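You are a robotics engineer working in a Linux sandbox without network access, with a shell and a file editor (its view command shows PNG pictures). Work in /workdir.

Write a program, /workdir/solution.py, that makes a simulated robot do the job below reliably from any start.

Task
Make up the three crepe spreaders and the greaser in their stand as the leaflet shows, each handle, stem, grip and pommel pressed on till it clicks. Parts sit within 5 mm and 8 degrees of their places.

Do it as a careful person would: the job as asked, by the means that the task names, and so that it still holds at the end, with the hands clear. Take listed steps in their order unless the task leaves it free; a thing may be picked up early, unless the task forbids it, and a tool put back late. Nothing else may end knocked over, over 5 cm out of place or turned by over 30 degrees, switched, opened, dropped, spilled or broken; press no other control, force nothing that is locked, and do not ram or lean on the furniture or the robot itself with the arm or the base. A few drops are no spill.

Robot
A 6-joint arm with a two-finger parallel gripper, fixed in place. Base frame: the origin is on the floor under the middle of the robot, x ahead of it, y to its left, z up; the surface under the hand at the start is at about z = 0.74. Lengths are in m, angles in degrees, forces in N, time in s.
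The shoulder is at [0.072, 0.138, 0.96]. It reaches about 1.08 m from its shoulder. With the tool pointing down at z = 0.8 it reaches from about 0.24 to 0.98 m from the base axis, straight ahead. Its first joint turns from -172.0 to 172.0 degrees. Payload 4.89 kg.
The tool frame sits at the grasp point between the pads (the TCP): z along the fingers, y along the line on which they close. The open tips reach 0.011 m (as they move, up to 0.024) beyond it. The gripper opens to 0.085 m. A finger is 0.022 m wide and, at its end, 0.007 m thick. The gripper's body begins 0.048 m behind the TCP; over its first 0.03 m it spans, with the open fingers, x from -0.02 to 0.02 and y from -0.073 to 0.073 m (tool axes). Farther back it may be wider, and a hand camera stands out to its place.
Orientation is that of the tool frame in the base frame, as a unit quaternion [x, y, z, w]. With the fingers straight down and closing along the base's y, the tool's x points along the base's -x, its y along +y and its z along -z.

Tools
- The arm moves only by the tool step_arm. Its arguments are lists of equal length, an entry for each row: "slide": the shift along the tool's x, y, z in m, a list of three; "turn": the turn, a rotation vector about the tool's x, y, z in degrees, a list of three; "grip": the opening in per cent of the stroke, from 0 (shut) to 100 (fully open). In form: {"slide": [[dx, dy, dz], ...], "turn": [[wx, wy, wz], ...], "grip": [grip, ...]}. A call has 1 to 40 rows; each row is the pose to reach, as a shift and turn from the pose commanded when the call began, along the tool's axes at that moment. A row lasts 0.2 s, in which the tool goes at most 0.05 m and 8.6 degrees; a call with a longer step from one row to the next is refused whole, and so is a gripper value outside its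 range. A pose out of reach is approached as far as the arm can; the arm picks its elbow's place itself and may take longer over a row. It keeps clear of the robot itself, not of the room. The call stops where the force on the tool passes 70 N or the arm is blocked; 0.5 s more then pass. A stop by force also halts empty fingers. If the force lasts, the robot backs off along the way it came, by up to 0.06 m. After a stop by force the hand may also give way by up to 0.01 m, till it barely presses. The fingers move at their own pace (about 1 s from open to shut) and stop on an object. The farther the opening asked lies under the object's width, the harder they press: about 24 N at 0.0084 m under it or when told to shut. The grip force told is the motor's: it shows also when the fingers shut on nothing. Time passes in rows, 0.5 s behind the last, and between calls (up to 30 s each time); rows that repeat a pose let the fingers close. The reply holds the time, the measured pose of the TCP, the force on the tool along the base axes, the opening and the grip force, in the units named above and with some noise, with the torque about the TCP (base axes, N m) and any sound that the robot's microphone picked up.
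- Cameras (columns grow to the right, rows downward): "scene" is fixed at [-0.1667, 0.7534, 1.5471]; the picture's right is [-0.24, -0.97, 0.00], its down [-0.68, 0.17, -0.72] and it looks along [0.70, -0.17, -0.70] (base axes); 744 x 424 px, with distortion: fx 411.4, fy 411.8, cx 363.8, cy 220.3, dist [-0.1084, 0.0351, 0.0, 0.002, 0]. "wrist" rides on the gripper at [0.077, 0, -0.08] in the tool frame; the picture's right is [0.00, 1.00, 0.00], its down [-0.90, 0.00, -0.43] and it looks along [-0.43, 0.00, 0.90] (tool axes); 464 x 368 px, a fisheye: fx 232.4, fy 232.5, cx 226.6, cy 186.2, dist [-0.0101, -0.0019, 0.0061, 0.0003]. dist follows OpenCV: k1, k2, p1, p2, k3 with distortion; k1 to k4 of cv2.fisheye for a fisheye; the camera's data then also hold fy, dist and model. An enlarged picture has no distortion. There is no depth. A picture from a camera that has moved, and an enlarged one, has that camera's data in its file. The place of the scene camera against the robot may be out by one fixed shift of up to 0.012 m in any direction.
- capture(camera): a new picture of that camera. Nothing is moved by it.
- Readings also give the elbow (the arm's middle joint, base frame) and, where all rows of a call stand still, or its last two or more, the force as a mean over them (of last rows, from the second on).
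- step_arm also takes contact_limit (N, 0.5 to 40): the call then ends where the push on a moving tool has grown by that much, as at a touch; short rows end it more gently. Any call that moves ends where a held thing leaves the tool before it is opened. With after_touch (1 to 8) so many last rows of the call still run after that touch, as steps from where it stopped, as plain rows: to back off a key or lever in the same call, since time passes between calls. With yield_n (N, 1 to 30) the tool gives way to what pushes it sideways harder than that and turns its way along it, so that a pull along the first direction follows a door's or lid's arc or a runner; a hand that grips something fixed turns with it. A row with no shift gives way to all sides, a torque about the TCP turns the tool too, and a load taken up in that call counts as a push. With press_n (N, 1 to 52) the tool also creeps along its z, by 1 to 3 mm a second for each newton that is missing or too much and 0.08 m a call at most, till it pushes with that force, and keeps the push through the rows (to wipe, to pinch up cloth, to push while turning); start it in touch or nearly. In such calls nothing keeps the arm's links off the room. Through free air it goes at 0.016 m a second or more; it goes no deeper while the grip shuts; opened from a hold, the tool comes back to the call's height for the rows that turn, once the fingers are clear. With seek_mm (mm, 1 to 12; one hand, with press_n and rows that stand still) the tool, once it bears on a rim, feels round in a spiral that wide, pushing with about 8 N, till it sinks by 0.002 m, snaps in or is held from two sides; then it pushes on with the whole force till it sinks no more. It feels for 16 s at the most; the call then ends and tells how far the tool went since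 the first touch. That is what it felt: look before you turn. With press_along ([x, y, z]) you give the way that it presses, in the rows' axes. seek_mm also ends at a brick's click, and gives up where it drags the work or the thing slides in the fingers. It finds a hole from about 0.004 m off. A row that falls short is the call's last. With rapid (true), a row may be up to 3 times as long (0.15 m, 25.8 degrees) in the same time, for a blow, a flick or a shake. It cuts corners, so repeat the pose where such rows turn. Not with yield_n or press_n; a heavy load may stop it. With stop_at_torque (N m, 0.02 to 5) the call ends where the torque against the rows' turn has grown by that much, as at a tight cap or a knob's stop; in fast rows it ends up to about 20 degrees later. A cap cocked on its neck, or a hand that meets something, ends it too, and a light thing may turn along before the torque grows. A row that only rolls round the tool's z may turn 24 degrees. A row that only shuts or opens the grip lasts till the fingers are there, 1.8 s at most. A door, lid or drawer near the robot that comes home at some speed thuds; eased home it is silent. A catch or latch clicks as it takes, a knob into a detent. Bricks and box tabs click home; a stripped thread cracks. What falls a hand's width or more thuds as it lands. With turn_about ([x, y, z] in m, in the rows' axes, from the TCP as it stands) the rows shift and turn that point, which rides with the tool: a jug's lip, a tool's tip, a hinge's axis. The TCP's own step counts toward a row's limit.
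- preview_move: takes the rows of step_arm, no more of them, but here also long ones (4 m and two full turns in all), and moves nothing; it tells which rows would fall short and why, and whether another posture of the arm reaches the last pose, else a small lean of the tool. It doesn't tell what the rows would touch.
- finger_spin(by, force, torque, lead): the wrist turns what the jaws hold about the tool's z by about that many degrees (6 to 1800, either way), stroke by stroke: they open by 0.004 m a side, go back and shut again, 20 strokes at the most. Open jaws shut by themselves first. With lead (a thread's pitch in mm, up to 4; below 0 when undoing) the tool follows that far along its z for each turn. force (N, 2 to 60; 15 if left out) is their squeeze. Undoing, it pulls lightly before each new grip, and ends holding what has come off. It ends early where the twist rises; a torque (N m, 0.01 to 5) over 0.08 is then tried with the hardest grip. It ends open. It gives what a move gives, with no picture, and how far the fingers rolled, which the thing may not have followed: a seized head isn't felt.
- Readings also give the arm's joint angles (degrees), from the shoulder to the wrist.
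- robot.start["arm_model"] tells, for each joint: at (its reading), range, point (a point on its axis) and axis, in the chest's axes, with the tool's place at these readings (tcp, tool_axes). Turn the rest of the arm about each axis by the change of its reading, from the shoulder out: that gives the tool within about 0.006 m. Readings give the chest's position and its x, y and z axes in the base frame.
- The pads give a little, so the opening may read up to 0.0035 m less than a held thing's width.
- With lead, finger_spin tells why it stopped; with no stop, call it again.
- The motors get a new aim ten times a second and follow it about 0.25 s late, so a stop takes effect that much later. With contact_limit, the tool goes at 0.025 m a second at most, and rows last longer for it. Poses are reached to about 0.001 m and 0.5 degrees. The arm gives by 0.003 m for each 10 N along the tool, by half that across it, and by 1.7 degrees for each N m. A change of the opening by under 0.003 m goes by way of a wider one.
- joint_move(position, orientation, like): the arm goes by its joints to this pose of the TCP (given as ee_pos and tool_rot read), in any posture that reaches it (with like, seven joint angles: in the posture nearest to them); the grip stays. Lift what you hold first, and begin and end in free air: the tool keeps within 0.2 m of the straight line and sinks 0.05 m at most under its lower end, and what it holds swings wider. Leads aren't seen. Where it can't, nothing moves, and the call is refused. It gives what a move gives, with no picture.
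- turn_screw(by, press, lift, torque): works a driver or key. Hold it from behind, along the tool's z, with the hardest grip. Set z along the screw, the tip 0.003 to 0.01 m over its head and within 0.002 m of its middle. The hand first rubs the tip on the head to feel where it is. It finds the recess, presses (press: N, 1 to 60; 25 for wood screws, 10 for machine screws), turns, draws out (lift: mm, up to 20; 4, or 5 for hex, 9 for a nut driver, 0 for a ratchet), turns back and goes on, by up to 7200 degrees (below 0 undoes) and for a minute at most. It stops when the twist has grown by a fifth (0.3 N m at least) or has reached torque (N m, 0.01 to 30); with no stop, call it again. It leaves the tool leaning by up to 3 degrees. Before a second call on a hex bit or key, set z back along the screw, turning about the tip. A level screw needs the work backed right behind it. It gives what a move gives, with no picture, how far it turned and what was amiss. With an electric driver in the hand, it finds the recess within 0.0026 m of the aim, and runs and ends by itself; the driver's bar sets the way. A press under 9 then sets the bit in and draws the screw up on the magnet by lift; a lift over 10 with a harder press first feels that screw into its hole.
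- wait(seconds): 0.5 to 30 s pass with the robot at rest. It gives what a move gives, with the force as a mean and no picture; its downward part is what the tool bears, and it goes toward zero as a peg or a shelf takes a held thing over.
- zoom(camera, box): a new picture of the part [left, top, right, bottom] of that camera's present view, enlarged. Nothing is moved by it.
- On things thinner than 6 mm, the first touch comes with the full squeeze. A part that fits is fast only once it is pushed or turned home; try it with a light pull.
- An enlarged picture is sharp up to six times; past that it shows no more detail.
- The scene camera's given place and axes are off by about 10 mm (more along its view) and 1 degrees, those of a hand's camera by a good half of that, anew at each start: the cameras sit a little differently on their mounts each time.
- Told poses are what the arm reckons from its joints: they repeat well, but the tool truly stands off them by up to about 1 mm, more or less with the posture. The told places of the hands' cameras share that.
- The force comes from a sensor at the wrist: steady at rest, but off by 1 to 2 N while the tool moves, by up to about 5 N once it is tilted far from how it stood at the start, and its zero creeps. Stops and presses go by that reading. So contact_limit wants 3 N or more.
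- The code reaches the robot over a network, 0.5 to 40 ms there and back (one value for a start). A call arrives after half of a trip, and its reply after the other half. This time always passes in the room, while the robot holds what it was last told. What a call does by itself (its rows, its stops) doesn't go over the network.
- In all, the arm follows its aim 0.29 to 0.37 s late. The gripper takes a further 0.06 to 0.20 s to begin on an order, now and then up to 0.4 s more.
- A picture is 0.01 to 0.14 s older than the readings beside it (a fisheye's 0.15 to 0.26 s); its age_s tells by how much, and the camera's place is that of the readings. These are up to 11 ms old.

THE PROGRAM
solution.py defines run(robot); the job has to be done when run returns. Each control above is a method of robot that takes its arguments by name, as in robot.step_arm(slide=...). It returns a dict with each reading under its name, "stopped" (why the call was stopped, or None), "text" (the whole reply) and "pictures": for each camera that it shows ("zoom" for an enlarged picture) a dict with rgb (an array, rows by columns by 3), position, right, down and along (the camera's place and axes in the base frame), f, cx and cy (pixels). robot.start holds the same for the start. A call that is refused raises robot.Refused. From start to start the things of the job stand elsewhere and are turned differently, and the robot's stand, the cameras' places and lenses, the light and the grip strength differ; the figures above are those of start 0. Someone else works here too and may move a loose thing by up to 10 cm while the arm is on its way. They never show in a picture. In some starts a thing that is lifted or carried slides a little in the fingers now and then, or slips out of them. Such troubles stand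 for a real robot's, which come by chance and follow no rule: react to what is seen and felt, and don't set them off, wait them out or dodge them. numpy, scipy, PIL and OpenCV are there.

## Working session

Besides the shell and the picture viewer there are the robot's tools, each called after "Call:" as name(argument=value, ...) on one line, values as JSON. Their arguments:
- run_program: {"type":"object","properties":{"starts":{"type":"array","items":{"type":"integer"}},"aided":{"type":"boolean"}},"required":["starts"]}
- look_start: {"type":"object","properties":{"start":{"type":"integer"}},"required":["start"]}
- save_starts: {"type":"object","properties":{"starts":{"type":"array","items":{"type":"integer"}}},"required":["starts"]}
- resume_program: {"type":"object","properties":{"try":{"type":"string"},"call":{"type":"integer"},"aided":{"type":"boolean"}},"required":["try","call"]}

Start 0 reads:
time: 0.0
ee_pos: [0.5524, 0.093, 1.0842]
tool_rot: [0.0, 1.0, -0.001, 0.0]
wrist_force: [0.0, 0.0, 0.0]
wrist_torque: [0.0, 0.0, 0.0]
grip_width: 0.0852
grasp_force: 0.0
joint angles: [-4.8, -0.6, 0.0, 99.2, 98.6, 90.1, -4.8]
elbow: [0.056, 0.0071, 1.3848]
chest position: [0.0001, -0.0, 0.9602]
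chest axes: [[1.0, 0.0004, 0.0], [-0.0004, 1.0, 0.0], [0.0, 0.0, 1.0]]
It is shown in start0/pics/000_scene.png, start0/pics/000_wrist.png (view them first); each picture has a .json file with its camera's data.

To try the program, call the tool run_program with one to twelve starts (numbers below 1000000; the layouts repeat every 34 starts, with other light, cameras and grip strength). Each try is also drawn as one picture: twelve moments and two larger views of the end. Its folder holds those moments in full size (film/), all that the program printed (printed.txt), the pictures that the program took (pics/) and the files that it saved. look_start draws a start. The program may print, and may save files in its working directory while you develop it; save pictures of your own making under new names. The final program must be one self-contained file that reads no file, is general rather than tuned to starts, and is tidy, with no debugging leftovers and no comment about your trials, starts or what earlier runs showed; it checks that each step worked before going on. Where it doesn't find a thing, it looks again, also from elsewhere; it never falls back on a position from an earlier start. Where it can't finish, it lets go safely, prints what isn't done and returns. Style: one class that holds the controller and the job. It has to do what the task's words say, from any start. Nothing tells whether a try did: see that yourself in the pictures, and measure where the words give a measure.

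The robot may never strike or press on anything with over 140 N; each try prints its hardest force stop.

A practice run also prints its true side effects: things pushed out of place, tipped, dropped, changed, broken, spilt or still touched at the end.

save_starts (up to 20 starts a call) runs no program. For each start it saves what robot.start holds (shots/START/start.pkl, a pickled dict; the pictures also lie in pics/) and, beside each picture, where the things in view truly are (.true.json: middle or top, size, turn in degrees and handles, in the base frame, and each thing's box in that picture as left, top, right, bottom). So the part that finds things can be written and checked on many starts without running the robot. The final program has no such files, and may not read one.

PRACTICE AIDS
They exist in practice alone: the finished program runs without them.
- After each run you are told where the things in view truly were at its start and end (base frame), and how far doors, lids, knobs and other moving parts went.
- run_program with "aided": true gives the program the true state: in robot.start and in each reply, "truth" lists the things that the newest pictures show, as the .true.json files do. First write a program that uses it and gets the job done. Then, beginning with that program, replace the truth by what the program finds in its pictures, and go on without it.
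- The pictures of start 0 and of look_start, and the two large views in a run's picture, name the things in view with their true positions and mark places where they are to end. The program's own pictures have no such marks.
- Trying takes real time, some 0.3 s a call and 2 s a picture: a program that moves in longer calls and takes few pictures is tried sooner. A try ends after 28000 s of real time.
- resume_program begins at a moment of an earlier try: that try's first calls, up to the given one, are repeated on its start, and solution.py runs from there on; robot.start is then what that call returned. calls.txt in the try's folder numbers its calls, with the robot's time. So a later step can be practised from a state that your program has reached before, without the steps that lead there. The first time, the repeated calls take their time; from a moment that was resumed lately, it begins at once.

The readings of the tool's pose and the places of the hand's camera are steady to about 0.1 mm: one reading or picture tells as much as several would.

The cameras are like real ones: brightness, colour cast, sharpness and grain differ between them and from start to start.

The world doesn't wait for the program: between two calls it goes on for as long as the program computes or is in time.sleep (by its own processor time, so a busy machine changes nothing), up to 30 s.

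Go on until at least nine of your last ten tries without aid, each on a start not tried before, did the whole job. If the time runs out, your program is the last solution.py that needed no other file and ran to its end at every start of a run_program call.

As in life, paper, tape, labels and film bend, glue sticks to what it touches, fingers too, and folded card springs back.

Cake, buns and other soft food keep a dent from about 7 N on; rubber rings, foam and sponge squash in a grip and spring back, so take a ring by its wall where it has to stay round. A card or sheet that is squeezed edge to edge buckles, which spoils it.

```bash
cd /workdir; ls -laR . | head -50; cat start0/pics/*.json; nproc; free -g; python3 -c "import cv2, scipy, numpy; print(cv2.__version__, scipy.__version__, numpy.__version__)"
```

```text
.:
total 16
drwxr-xr-x  4 agent agent 4096 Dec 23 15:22 .
drwxr-xr-x 22 root  root  4096 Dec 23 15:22 ..
drwxr-xr-x  2 agent agent 4096 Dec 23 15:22 pics
drwxr-xr-x  3 agent agent 4096 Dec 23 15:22 start0

./pics:
total 8
drwxr-xr-x 2 agent agent 4096 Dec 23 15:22 .
drwxr-xr-x 4 agent agent 4096 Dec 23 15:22 ..

./start0:
total 12
drwxr-xr-x 3 agent agent 4096 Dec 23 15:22 .
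drwxr-xr-x 4 agent agent 4096 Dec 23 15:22 ..
drwxr-xr-x 2 agent agent 4096 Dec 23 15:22 pics

./start0/pics:
total 720
drwxr-xr-x 2 agent agent   4096 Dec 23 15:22 .
drwxr-xr-x 3 agent agent   4096 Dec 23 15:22 ..
-rw-r--r-- 1 agent agent    274 Jan  1  1970 000_scene.json
-rw-r--r-- 1 agent agent 424621 Jan  1  1970 000_scene.png
-rw-r--r-- 1 agent agent    274 Jan  1  1970 000_wrist.json
-rw-r--r-- 1 agent agent 291491 Jan  1  1970 000_wrist.png
{"position": [-0.1667, 0.7534, 1.5471], "right": [-0.2372, -0.9715, 0.0], "down": [-0.6784, 0.1656, -0.7158], "along": [0.6954, -0.1698, -0.6983], "f": 411.4, "cx": 363.8, "cy": 220.3, "fy": 411.8, "dist": [-0.1084, 0.0351, 0.0, 0.002, 0], "model": "radial", "age_s": 0.081}{"position": [0.4756, 0.0928, 1.1642], "right": [-0.0013, 1.0, -0.0015], "down": [0.9023, 0.0017, 0.4309], "along": [0.4309, -0.0008, -0.9023], "f": 232.4, "cx": 226.6, "cy": 186.2, "fy": 232.5, "dist": [-0.0101, -0.0019, 0.0061, 0.0003], "model": "fisheye", "age_s": 0.235}2
               total        used        free      shared  buff/cache   available
Mem:               3           0           3           0           0           3
Swap:              0           0           0
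4.12.0 1.16.1 2.3.5
```

View /workdir/start0/pics/000_scene.png

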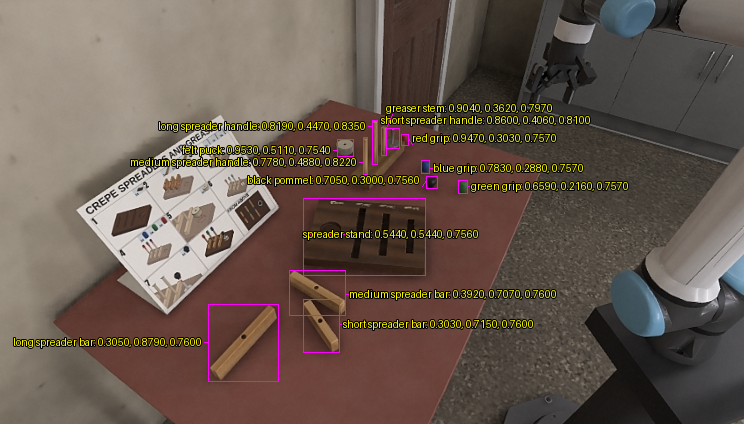

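View /workdir/start0/pics/000_wrist.png

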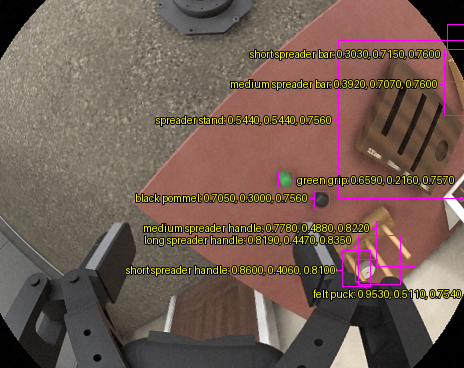

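```bash
cd /workdir; cat > solution.py <<'E'
import numpy as np
from PIL import Image
def run(robot):
    print({k:v for k,v in robot.start.items() if k not in('pictures',)})
    for i,b in enumerate([[70,105,290,320],[70,160,180,270],[130,120,240,230],[170,130,290,250],[120,200,240,320],[290,180,440,290],[325,110,480,205],[195,260,360,390]]):
        r=robot.zoom(camera='scene',box=b)
        p=r['pictures']['zoom']
        print({k:(v if k!='rgb' else v.shape) for k,v in p.items()}, r.keys(), r['text'])
E
```

```text
(no output)
```

Call:
run_program(starts=[0], aided=true)

```text
start 0: the program ran to its end; ended at 0 s after 8 calls; force stops 0; side effects: none; picture: runs/001_start0/film.png
truly, at the start (base frame, m): spreader stand middle [0.544, 0.544, 0.756], turned 69.0 degrees; short spreader bar middle [0.303, 0.715, 0.76], turned -71.0 degrees; medium spreader bar middle [0.392, 0.707, 0.76], turned 131.0 degrees; long spreader bar middle [0.305, 0.879, 0.76], turned -137.0 degrees; felt puck middle [0.953, 0.511, 0.754], turned 173.0 degrees; short spreader handle middle [0.86, 0.406, 0.81], turned -45.0 degrees; red grip middle [0.947, 0.303, 0.757], turned 115.0 degrees; medium spreader handle middle [0.778, 0.488, 0.822], turned -45.0 degrees; green grip middle [0.659, 0.216, 0.757], turned -118.0 degrees; long spreader handle middle [0.819, 0.447, 0.835], turned -45.0 degrees; blue grip middle [0.783, 0.288, 0.757], turned 156.0 degrees; greaser stem middle [0.904, 0.362, 0.797], turned -45.0 degrees; black pommel middle [0.705, 0.3, 0.756], turned 51.0 degrees
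truly, at the end (base frame, m): spreader stand middle [0.544, 0.544, 0.756], turned 69.0 degrees; short spreader bar middle [0.303, 0.715, 0.76], turned -71.0 degrees; medium spreader bar middle [0.392, 0.707, 0.76], turned 131.0 degrees; long spreader bar middle [0.305, 0.879, 0.76], turned -137.0 degrees; felt puck middle [0.953, 0.511, 0.754], turned 173.0 degrees; short spreader handle middle [0.86, 0.406, 0.81], turned -45.0 degrees; red grip middle [0.947, 0.303, 0.757], turned 115.0 degrees; medium spreader handle middle [0.778, 0.488, 0.822], turned -45.0 degrees; green grip middle [0.659, 0.216, 0.757], turned -118.0 degrees; long spreader handle middle [0.819, 0.447, 0.835], turned -45.0 degrees; blue grip middle [0.783, 0.288, 0.757], turned 156.0 degrees; greaser stem middle [0.904, 0.362, 0.797], turned -45.0 degrees; black pommel middle [0.705, 0.3, 0.756], turned 51.0 degrees
ctures']) 3.64 times; it has an f, cx and cy of its own
{'position': array([-0.1667,  0.7534,  1.5471]), 'right': array([-0.2372, -0.9715,  0.    ]), 'down': array([-0.6784,  0.1656, -0.7158]), 'along': array([ 0.6954, -0.1698, -0.6983]), 'f': 1519.8, 'cx': 1054.5, 'cy': 386.1, 'age_s': 0.115, 'rgb': (423, 744, 3)} dict_keys(['stopped', 'text', '3.69 times; it has an f, cx and cy of its own', 'truth', 'pictures']) 3.69 times; it has an f, cx and cy of its own
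{'position': array([-0.1667,  0.7534,  1.5471]), 'right': array([-0.2372, -0.9715,  0.    ]), 'down': array([-0.6784,  0.1656, -0.7158]), 'along': array([ 0.6954, -0.1698, -0.6983]), 'f': 1410.7, 'cx': 842.2, 'cy': 318.9, 'age_s': 0.078, 'rgb': (423, 744, 3)} dict_keys(['stopped', 'text', '3.43 times; it has an f, cx and cy of its own', 'truth', 'pictures']) 3.43 times; it has an f, cx and cy of its own
{'position': array([-0.1667,  0.7534,  1.5471]), 'right': array([-0.2372, -0.9715,  0.    ]), 'down': array([-0.6784,  0.1656, -0.7158]), 'along': array([ 0.6954, -0.1698, -0.6983]), 'f': 1390.2, 'cx': 1015.0, 'cy': 71.3, 'age_s': 0.108, 'rgb': (423, 744, 3)} dict_keys(['stopped', 'text', '3.38 times; it has an f, cx and cy of its own', 'truth', 'pictures']) 3.38 times; it has an f, cx and cy of its own
{'position': array([-0.1667,  0.7534,  1.5471]), 'right': array([-0.2372, -0.9715,  0.    ]), 'down': array([-0.6784,  0.1656, -0.7158]), 'along': array([ 0.6954, -0.1698, -0.6983]), 'f': 1573.9, 'cx': 367.7, 'cy': 154.7, 'age_s': 0.081, 'rgb': (423, 744, 3)} dict_keys(['stopped', 'text', '3.83 times; it has an f, cx and cy of its own', 'truth', 'pictures']) 3.83 times; it has an f, cx and cy of its own
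{'position': array([-0.1667,  0.7534,  1.5471]), 'right': array([-0.2372, -0.9715,  0.    ]), 'down': array([-0.6784,  0.1656, -0.7158]), 'along': array([ 0.6954, -0.1698, -0.6983]), 'f': 1803.2, 'cx': 199.7, 'cy': 490.1, 'age_s': 0.111, 'rgb': (423, 744, 3)} dict_keys(['stopped', 'text', '4.38 times; it has an f, cx and cy of its own', 'truth', 'pictures']) 4.38 times; it has an f, cx and cy of its own
{'position': array([-0.1667,  0.7534,  1.5471]), 'right': array([-0.2372, -0.9715,  0.    ]), 'down': array([-0.6784,  0.1656, -0.7158]), 'along': array([ 0.6954, -0.1698, -0.6983]), 'f': 1277.4, 'cx': 650.3, 'cy': -123.2, 'age_s': 0.085, 'rgb': (423, 744, 3)} dict_keys(['stopped', 'text', '3.11 times; it has an f, cx and cy of its own', 'truth', 'pictures']) 3.11 times; it has an f, cx and cy of its own
```

Call:
save_starts(starts=[0,1,2,3,4,5,6,7,8,9,10,11,12,13,14,15,16,17,18,19])

```text
shots/0: start.pkl, pics/000_scene.true.json, pics/000_wrist.true.json
shots/1: start.pkl, pics/000_scene.true.json, pics/000_wrist.true.json
shots/2: start.pkl, pics/000_scene.true.json, pics/000_wrist.true.json
shots/3: start.pkl, pics/000_scene.true.json, pics/000_wrist.true.json
shots/4: start.pkl, pics/000_scene.true.json, pics/000_wrist.true.json
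shots/5: start.pkl, pics/000_scene.true.json, pics/000_wrist.true.json
shots/6: start.pkl, pics/000_scene.true.json, pics/000_wrist.true.json
shots/7: start.pkl, pics/000_scene.true.json, pics/000_wrist.true.json
shots/8: start.pkl, pics/000_scene.true.json, pics/000_wrist.true.json
shots/9: start.pkl, pics/000_scene.true.json, pics/000_wrist.true.json
shots/10: start.pkl, pics/000_scene.true.json, pics/000_wrist.true.json
shots/11: start.pkl, pics/000_scene.true.json, pics/000_wrist.true.json
shots/12: start.pkl, pics/000_scene.true.json, pics/000_wrist.true.json
shots/13: start.pkl, pics/000_scene.true.json, pics/000_wrist.true.json
shots/14: start.pkl, pics/000_scene.true.json, pics/000_wrist.true.json
shots/15: start.pkl, pics/000_scene.true.json, pics/000_wrist.true.json
shots/16: start.pkl, pics/000_scene.true.json, pics/000_wrist.true.json
shots/17: start.pkl, pics/000_scene.true.json, pics/000_wrist.true.json
shots/18: start.pkl, pics/000_scene.true.json, pics/000_wrist.true.json
shots/19: start.pkl, pics/000_scene.true.json, pics/000_wrist.true.json
```

```bash
cd /workdir; ls -R runs/001_start0; head -c 9000 runs/001_start0/printed.txt; echo; cat shots/0/pics/000_scene.true.json
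```

```text
runs/001_start0:
calls.txt
film
film.png
pics
printed.txt
solution.py

runs/001_start0/film:
00_0s.png
01_0s.png
02_0s.png
03_0s.png
04_0s.png
05_0s.png
06_0s.png
07_0s.png
08_0s.png
09_0s.png
10_0s.png
11_0s.png

runs/001_start0/pics:
000_scene.json
000_scene.png
000_wrist.json
000_wrist.png
001_zoom.json
001_zoom.png
002_zoom.json
002_zoom.png
003_zoom.json
003_zoom.png
004_zoom.json
004_zoom.png
005_zoom.json
005_zoom.png
006_zoom.json
006_zoom.png
007_zoom.json
007_zoom.png
008_zoom.json
008_zoom.png
{'stopped': None, 'text': 'time: 0.0\nee_pos: [0.5524, 0.093, 1.0842]\ntool_rot: [0.0, 1.0, -0.001, 0.0]\nwrist_force: [0.0, 0.0, 0.0]\nwrist_torque: [0.0, 0.0, 0.0]\ngrip_width: 0.0852\ngrasp_force: 0.0\njoint angles: [-4.8, -0.6, 0.0, 99.2, 98.6, 90.1, -4.8]\nelbow: [0.056, 0.0071, 1.3848]\nchest position: [0.0001, -0.0, 0.9602]\nchest axes: [[1.0, 0.0004, 0.0], [-0.0004, 1.0, 0.0], [0.0, 0.0, 1.0]]', 'time': 0.0, 'ee_pos': [0.5524, 0.093, 1.0842], 'tool_rot': [0.0, 1.0, -0.001, 0.0], 'wrist_force': [0.0, 0.0, 0.0], 'wrist_torque': [0.0, 0.0, 0.0], 'grip_width': 0.0852, 'grasp_force': 0.0, 'joint angles': [-4.8, -0.6, 0.0, 99.2, 98.6, 90.1, -4.8], 'elbow': [0.056, 0.0071, 1.3848], 'chest position': [0.0001, -0.0, 0.9602], 'chest axes': [[1.0, 0.0004, 0.0], [-0.0004, 1.0, 0.0], [0.0, 0.0, 1.0]], 'truth': [{'name': 'spreader stand', 'centre': [0.544, 0.544, 0.756], 'size': [0.3, 0.22, 0.032], 'yaw': 69.0, 'tilt': 0, 'foot_top_z': [0.74, 0.772]}, {'name': 'short spreader bar', 'centre': [0.303, 0.715, 0.76], 'size': [0.018, 0.12, 0.04], 'yaw': -71.0, 'tilt': 0, 'foot_top_z': [0.74, 0.78]}, {'name': 'medium spreader bar', 'centre': [0.392, 0.707, 0.76], 'size': [0.018, 0.15, 0.04], 'yaw': 131.0, 'tilt': 0, 'foot_top_z': [0.74, 0.78]}, {'name': 'long spreader bar',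 'centre': [0.305, 0.879, 0.76], 'size': [0.018, 0.18, 0.04], 'yaw': -137.0, 'tilt': 0, 'foot_top_z': [0.74, 0.78]}, {'name': 'felt puck', 'centre': [0.953, 0.511, 0.754], 'size': [0.055, 0.055, 0.028], 'yaw': 173.0, 'tilt': 0, 'foot_top_z': [0.74, 0.768]}, {'name': 'short spreader handle', 'centre': [0.86, 0.406, 0.81], 'size': [0.013, 0.013, 0.124], 'yaw': -45.0, 'tilt': 0, 'foot_top_z': [0.748, 0.872]}, {'name': 'red grip', 'centre': [0.947, 0.303, 0.757], 'size': [0.023, 0.023, 0.034], 'yaw': 115.0, 'tilt': 0, 'foot_top_z': [0.74, 0.774]}, {'name': 'medium spreader handle', 'centre': [0.778, 0.488, 0.822], 'size': [0.013, 0.013, 0.149], 'yaw': -45.0, 'tilt': 0, 'foot_top_z': [0.748, 0.897]}, {'name': 'green grip', 'centre': [0.659, 0.216, 0.757], 'size': [0.023, 0.023, 0.034], 'yaw': -118.0, 'tilt': 0, 'foot_top_z': [0.74, 0.774]}, {'name': 'long spreader handle', 'centre': [0.819, 0.447, 0.835], 'size': [0.013, 0.013, 0.174], 'yaw': -45.0, 'tilt': 0, 'foot_top_z': [0.748, 0.922]}, {'name': 'blue grip', 'centre': [0.783, 0.288, 0.757], 'size': [0.023, 0.023, 0.034], 'yaw': 156.0, 'tilt': 0, 'foot_top_z': [0.74, 0.774]}, {'name': 'greaser stem', 'centre': [0.904, 0.362, 0.797], 'size': [0.052, 0.052, 0.074], 'yaw': -45.0, 'tilt': 0, 'foot_top_z': [0.76, 0.834]}, {'name': 'black pommel', 'centre': [0.705, 0.3, 0.756], 'size': [0.034, 0.034, 0.033], 'yaw': 51.0, 'tilt': 0, 'foot_top_z': [0.74, 0.773]}], 'arm_model': {'at': [-4.83, -0.64, 0.0, 99.25, 98.6, 90.05, -4.83], 'range': [[-170.0, 170.0], [-95.0, 112.0], [0.0, 0.0], [2.0, 164.0], [-66.0, 273.0], [-170.0, 170.0], [-175.0, 175.0]], 'point': [[0.06, 0.0, 0.0], [0.0716, 0.1375, 0.0], [0.0716, 0.1375, 0.0], [0.0559, 0.0074, 0.425], [0.4421, -0.0253, 0.3663], [0.4528, 0.1013, 0.3663], [0.5524, 0.0928, 0.2663]], 'axis':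 [[0.0, 0.0, 1.0], [0.0842, 0.9964, 0.0], [0.0, 0.0, 0.0], [0.0842, 0.9964, 0.0], [-0.0842, -0.9964, 0.0], [-0.9964, 0.0842, 0.0001], [-0.0001, -0.0009, -1.0]], 'slides': [False, False, False, False, False, False, False], 'tcp': [0.5524, 0.0926, 0.1243], 'tool_axes': [[-1.0, 0.0, 0.0001], [0.0, 1.0, -0.0009], [-0.0001, -0.0009, -1.0]]}}
{'position': array([-0.1667,  0.7534,  1.5471]), 'right': array([-0.2372, -0.9715,  0.    ]), 'down': array([-0.6784,  0.1656, -0.7158]), 'along': array([ 0.6954, -0.1698, -0.6983]), 'f': 763.0, 'cx': 730.9, 'cy': 227.1, 'age_s': 0.111, 'rgb': (423, 744, 3)} dict_keys(['stopped', 'text', '1.85 times; it has an f, cx and cy of its own', 'truth', 'pictures']) 1.85 times; it has an f, cx and cy of its own
{'position': array([-0.1667,  0.7534,  1.5471]), 'right': array([-0.2372, -0.9715,  0.    ]), 'down': array([-0.6784,  0.1656, -0.7158]), 'along': array([ 0.6954, -0.1698, -0.6983]), 'f': 1497.2, 'cx': 1281.4, 'cy': 232.0, 'age_s': 0.075, 'rgb': (423, 744, 3)} dict_keys(['stopped', 'text', '3.64 times; it has an f, cx and cy of its own', 'truth', 'pictures']) 3.64 times; it has an f, cx and cy of its own
{'position': array([-0.1667,  0.7534,  1.5471]), 'right': array([-0.2372, -0.9715,  0.    ]), 'down': array([-0.6784,  0.1656, -0.7158]), 'along': array([ 0.6954, -0.1698, -0.6983]), 'f': 1519.8, 'cx': 1054.5, 'cy': 386.1, 'age_s': 0.115, 'rgb': (423, 744, 3)} dict_keys(['stopped', 'text', '3.69 times; it has an f, cx and cy of its own', 'truth', 'pictures']) 3.69 times; it has an f, cx and cy of its own
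{'position': array([-0.1667,  0.7534,  1.5471]), 'right': array([-0.2372, -0.9715,  0.    ]), 'down': array([-0.6784,  0.1656, -0.7158]), 'along': array([ 0.6954, -0.1698, -0.6983]), 'f': 1410.7, 'cx': 842.2, 'cy': 318.9, 'age_s': 0.078, 'rgb': (423, 744, 3)} dict_keys(['stopped', 'text', '3.43 times; it has an f, cx and cy of its own', 'truth', 'pictures']) 3.43 times; it has an f, cx and cy of its own
{'position': array([-0.1667,  0.7534,  1.5471]), 'right': array([-0.2372, -0.9715,  0.    ]), 'down': array([-0.6784,  0.1656, -0.7158]), 'along': array([ 0.6954, -0.1698, -0.6983]), 'f': 1390.2, 'cx': 1015.0, 'cy': 71.3, 'age_s': 0.108, 'rgb': (423, 744, 3)} dict_keys(['stopped', 'text', '3.38 times; it has an f, cx and cy of its own', 'truth', 'pictures']) 3.38 times; it has an f, cx and cy of its own
{'position': array([-0.1667,  0.7534,  1.5471]), 'right': array([-0.2372, -0.9715,  0.    ]), 'down': array([-0.6784,  0.1656, -0.7158]), 'along': array([ 0.6954, -0.1698, -0.6983]), 'f': 1573.9, 'cx': 367.7, 'cy': 154.7, 'age_s': 0.081, 'rgb': (423, 744, 3)} dict_keys(['stopped', 'text', '3.83 times; it has an f, cx and cy of its own', 'truth', 'pictures']) 3.83 times; it has an f, cx and cy of its own
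{'position': array([-0.1667,  0.7534,  1.5471]), 'right': array([-0.2372, -0.9715,  0.    ]), 'down': array([-0.6784,  0.1656, -0.7158]), 'along': array([ 0.6954, -0.1698, -0.6983]), 'f': 1803.2, 'cx': 199.7, 'cy': 490.1, 'age_s': 0.111, 'rgb': (423, 744, 3)} dict_keys(['stopped', 'text', '4.38 times; it has an f, cx and cy of its own', 'truth', 'pictures']) 4.38 times; it has an f, cx and cy of its own
{'position': array([-0.1667,  0.7534,  1.5471]), 'right': array([-0.2372, -0.9715,  0.    ]), 'down': array([-0.6784,  0.1656, -0.7158]), 'along': array([ 0.6954, -0.1698, -0.6983]), 'f': 1277.4, 'cx': 650.3, 'cy': -123.2, 'age_s': 0.085, 'rgb': (423, 744, 3)} dict_keys(['stopped', 'text', '3.11 times; it has an f, cx and cy of its own', 'truth', 'pictures']) 3.11 times; it has an f, cx and cy of its own

{"time_s": 0.0, "things": [{"name": "spreader stand", "centre": [0.544, 0.544, 0.756], "size": [0.3, 0.22, 0.032], "yaw": 69.0, "tilt": 0, "foot_top_z": [0.74, 0.772], "box": [303, 198, 425, 275]}, {"name": "short spreader bar", "centre": [0.303, 0.715, 0.76], "size": [0.018, 0.12, 0.04], "yaw": -71.0, "tilt": 0, "foot_top_z": [0.74, 0.78], "box": [303, 299, 339, 352]}, {"name": "medium spreader bar", "centre": [0.392, 0.707, 0.76], "size": [0.018, 0.15, 0.04], "yaw": 131.0, "tilt": 0, "foot_top_z": [0.74, 0.78], "box": [289, 270, 345, 315]}, {"name": "long spreader bar", "centre": [0.305, 0.879, 0.76], "size": [0.018, 0.18, 0.04], "yaw": -137.0, "tilt": 0, "foot_top_z": [0.74, 0.78], "box": [208, 304, 278, 381]}, {"name": "felt puck", "centre": [0.953, 0.511, 0.754], "size": [0.055, 0.055, 0.028], "yaw": 173.0, "tilt": 0, "foot_top_z": [0.74, 0.768], "box": [337, 139, 353, 156]}, {"name": "short spreader handle", "centre": [0.86, 0.406, 0.81], "size": [0.013, 0.013, 0.124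], "yaw": -45.0, "tilt": 0, "foot_top_z": [0.748, 0.872], "box": [381, 127, 386, 155]}, {"name": "red grip", "centre": [0.947, 0.303, 0.757], "size": [0.023, 0.023, 0.034], "yaw": 115.0, "tilt": 0, "foot_top_z": [0.74, 0.774], "box": [401, 134, 408, 145]}, {"name": "medium spreader handle", "centre": [0.778, 0.488, 0.822], "size": [0.013, 0.013, 0.149], "yaw": -45.0, "tilt": 0, "foot_top_z": [0.748, 0.897], "box": [363, 137, 367, 174]}, {"name": "green grip", "centre": [0.659, 0.216, 0.757], "size": [0.023, 0.023, 0.034], "yaw": -118.0, "tilt": 0, "foot_top_z": [0.74, 0.774], "box": [458, 180, 467, 193]}, {"name": "long spreader handle", "centre": [0.819, 0.447, 0.835], "size": [0.013, 0.013, 0.174], "yaw": -45.0, "tilt": 0, "foot_top_z": [0.748, 0.922], "box": [372, 120, 377, 164]}, {"name": "blue grip", "centre": [0.783, 0.288, 0.757], "size": [0.023, 0.023, 0.034], "yaw": 156.0, "tilt": 0, "foot_top_z": [0.74, 0.774], "box": [421, 160, 429, 173]}, {"name": "greaser stem", "centre": [0.904, 0.362, 0.797], "size": [0.052, 0.052, 0.074], "yaw": -45.0, "tilt": 0, "foot_top_z": [0.76, 0.834], "box": [386, 128, 399, 148]}, {"name": "black pommel", "centre": [0.705, 0.3, 0.756], "size": [0.034, 0.034, 0.033], "yaw": 51.0, "tilt": 0, "foot_top_z": [0.74, 0.773], "box": [426, 176, 437, 188]}]}
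```

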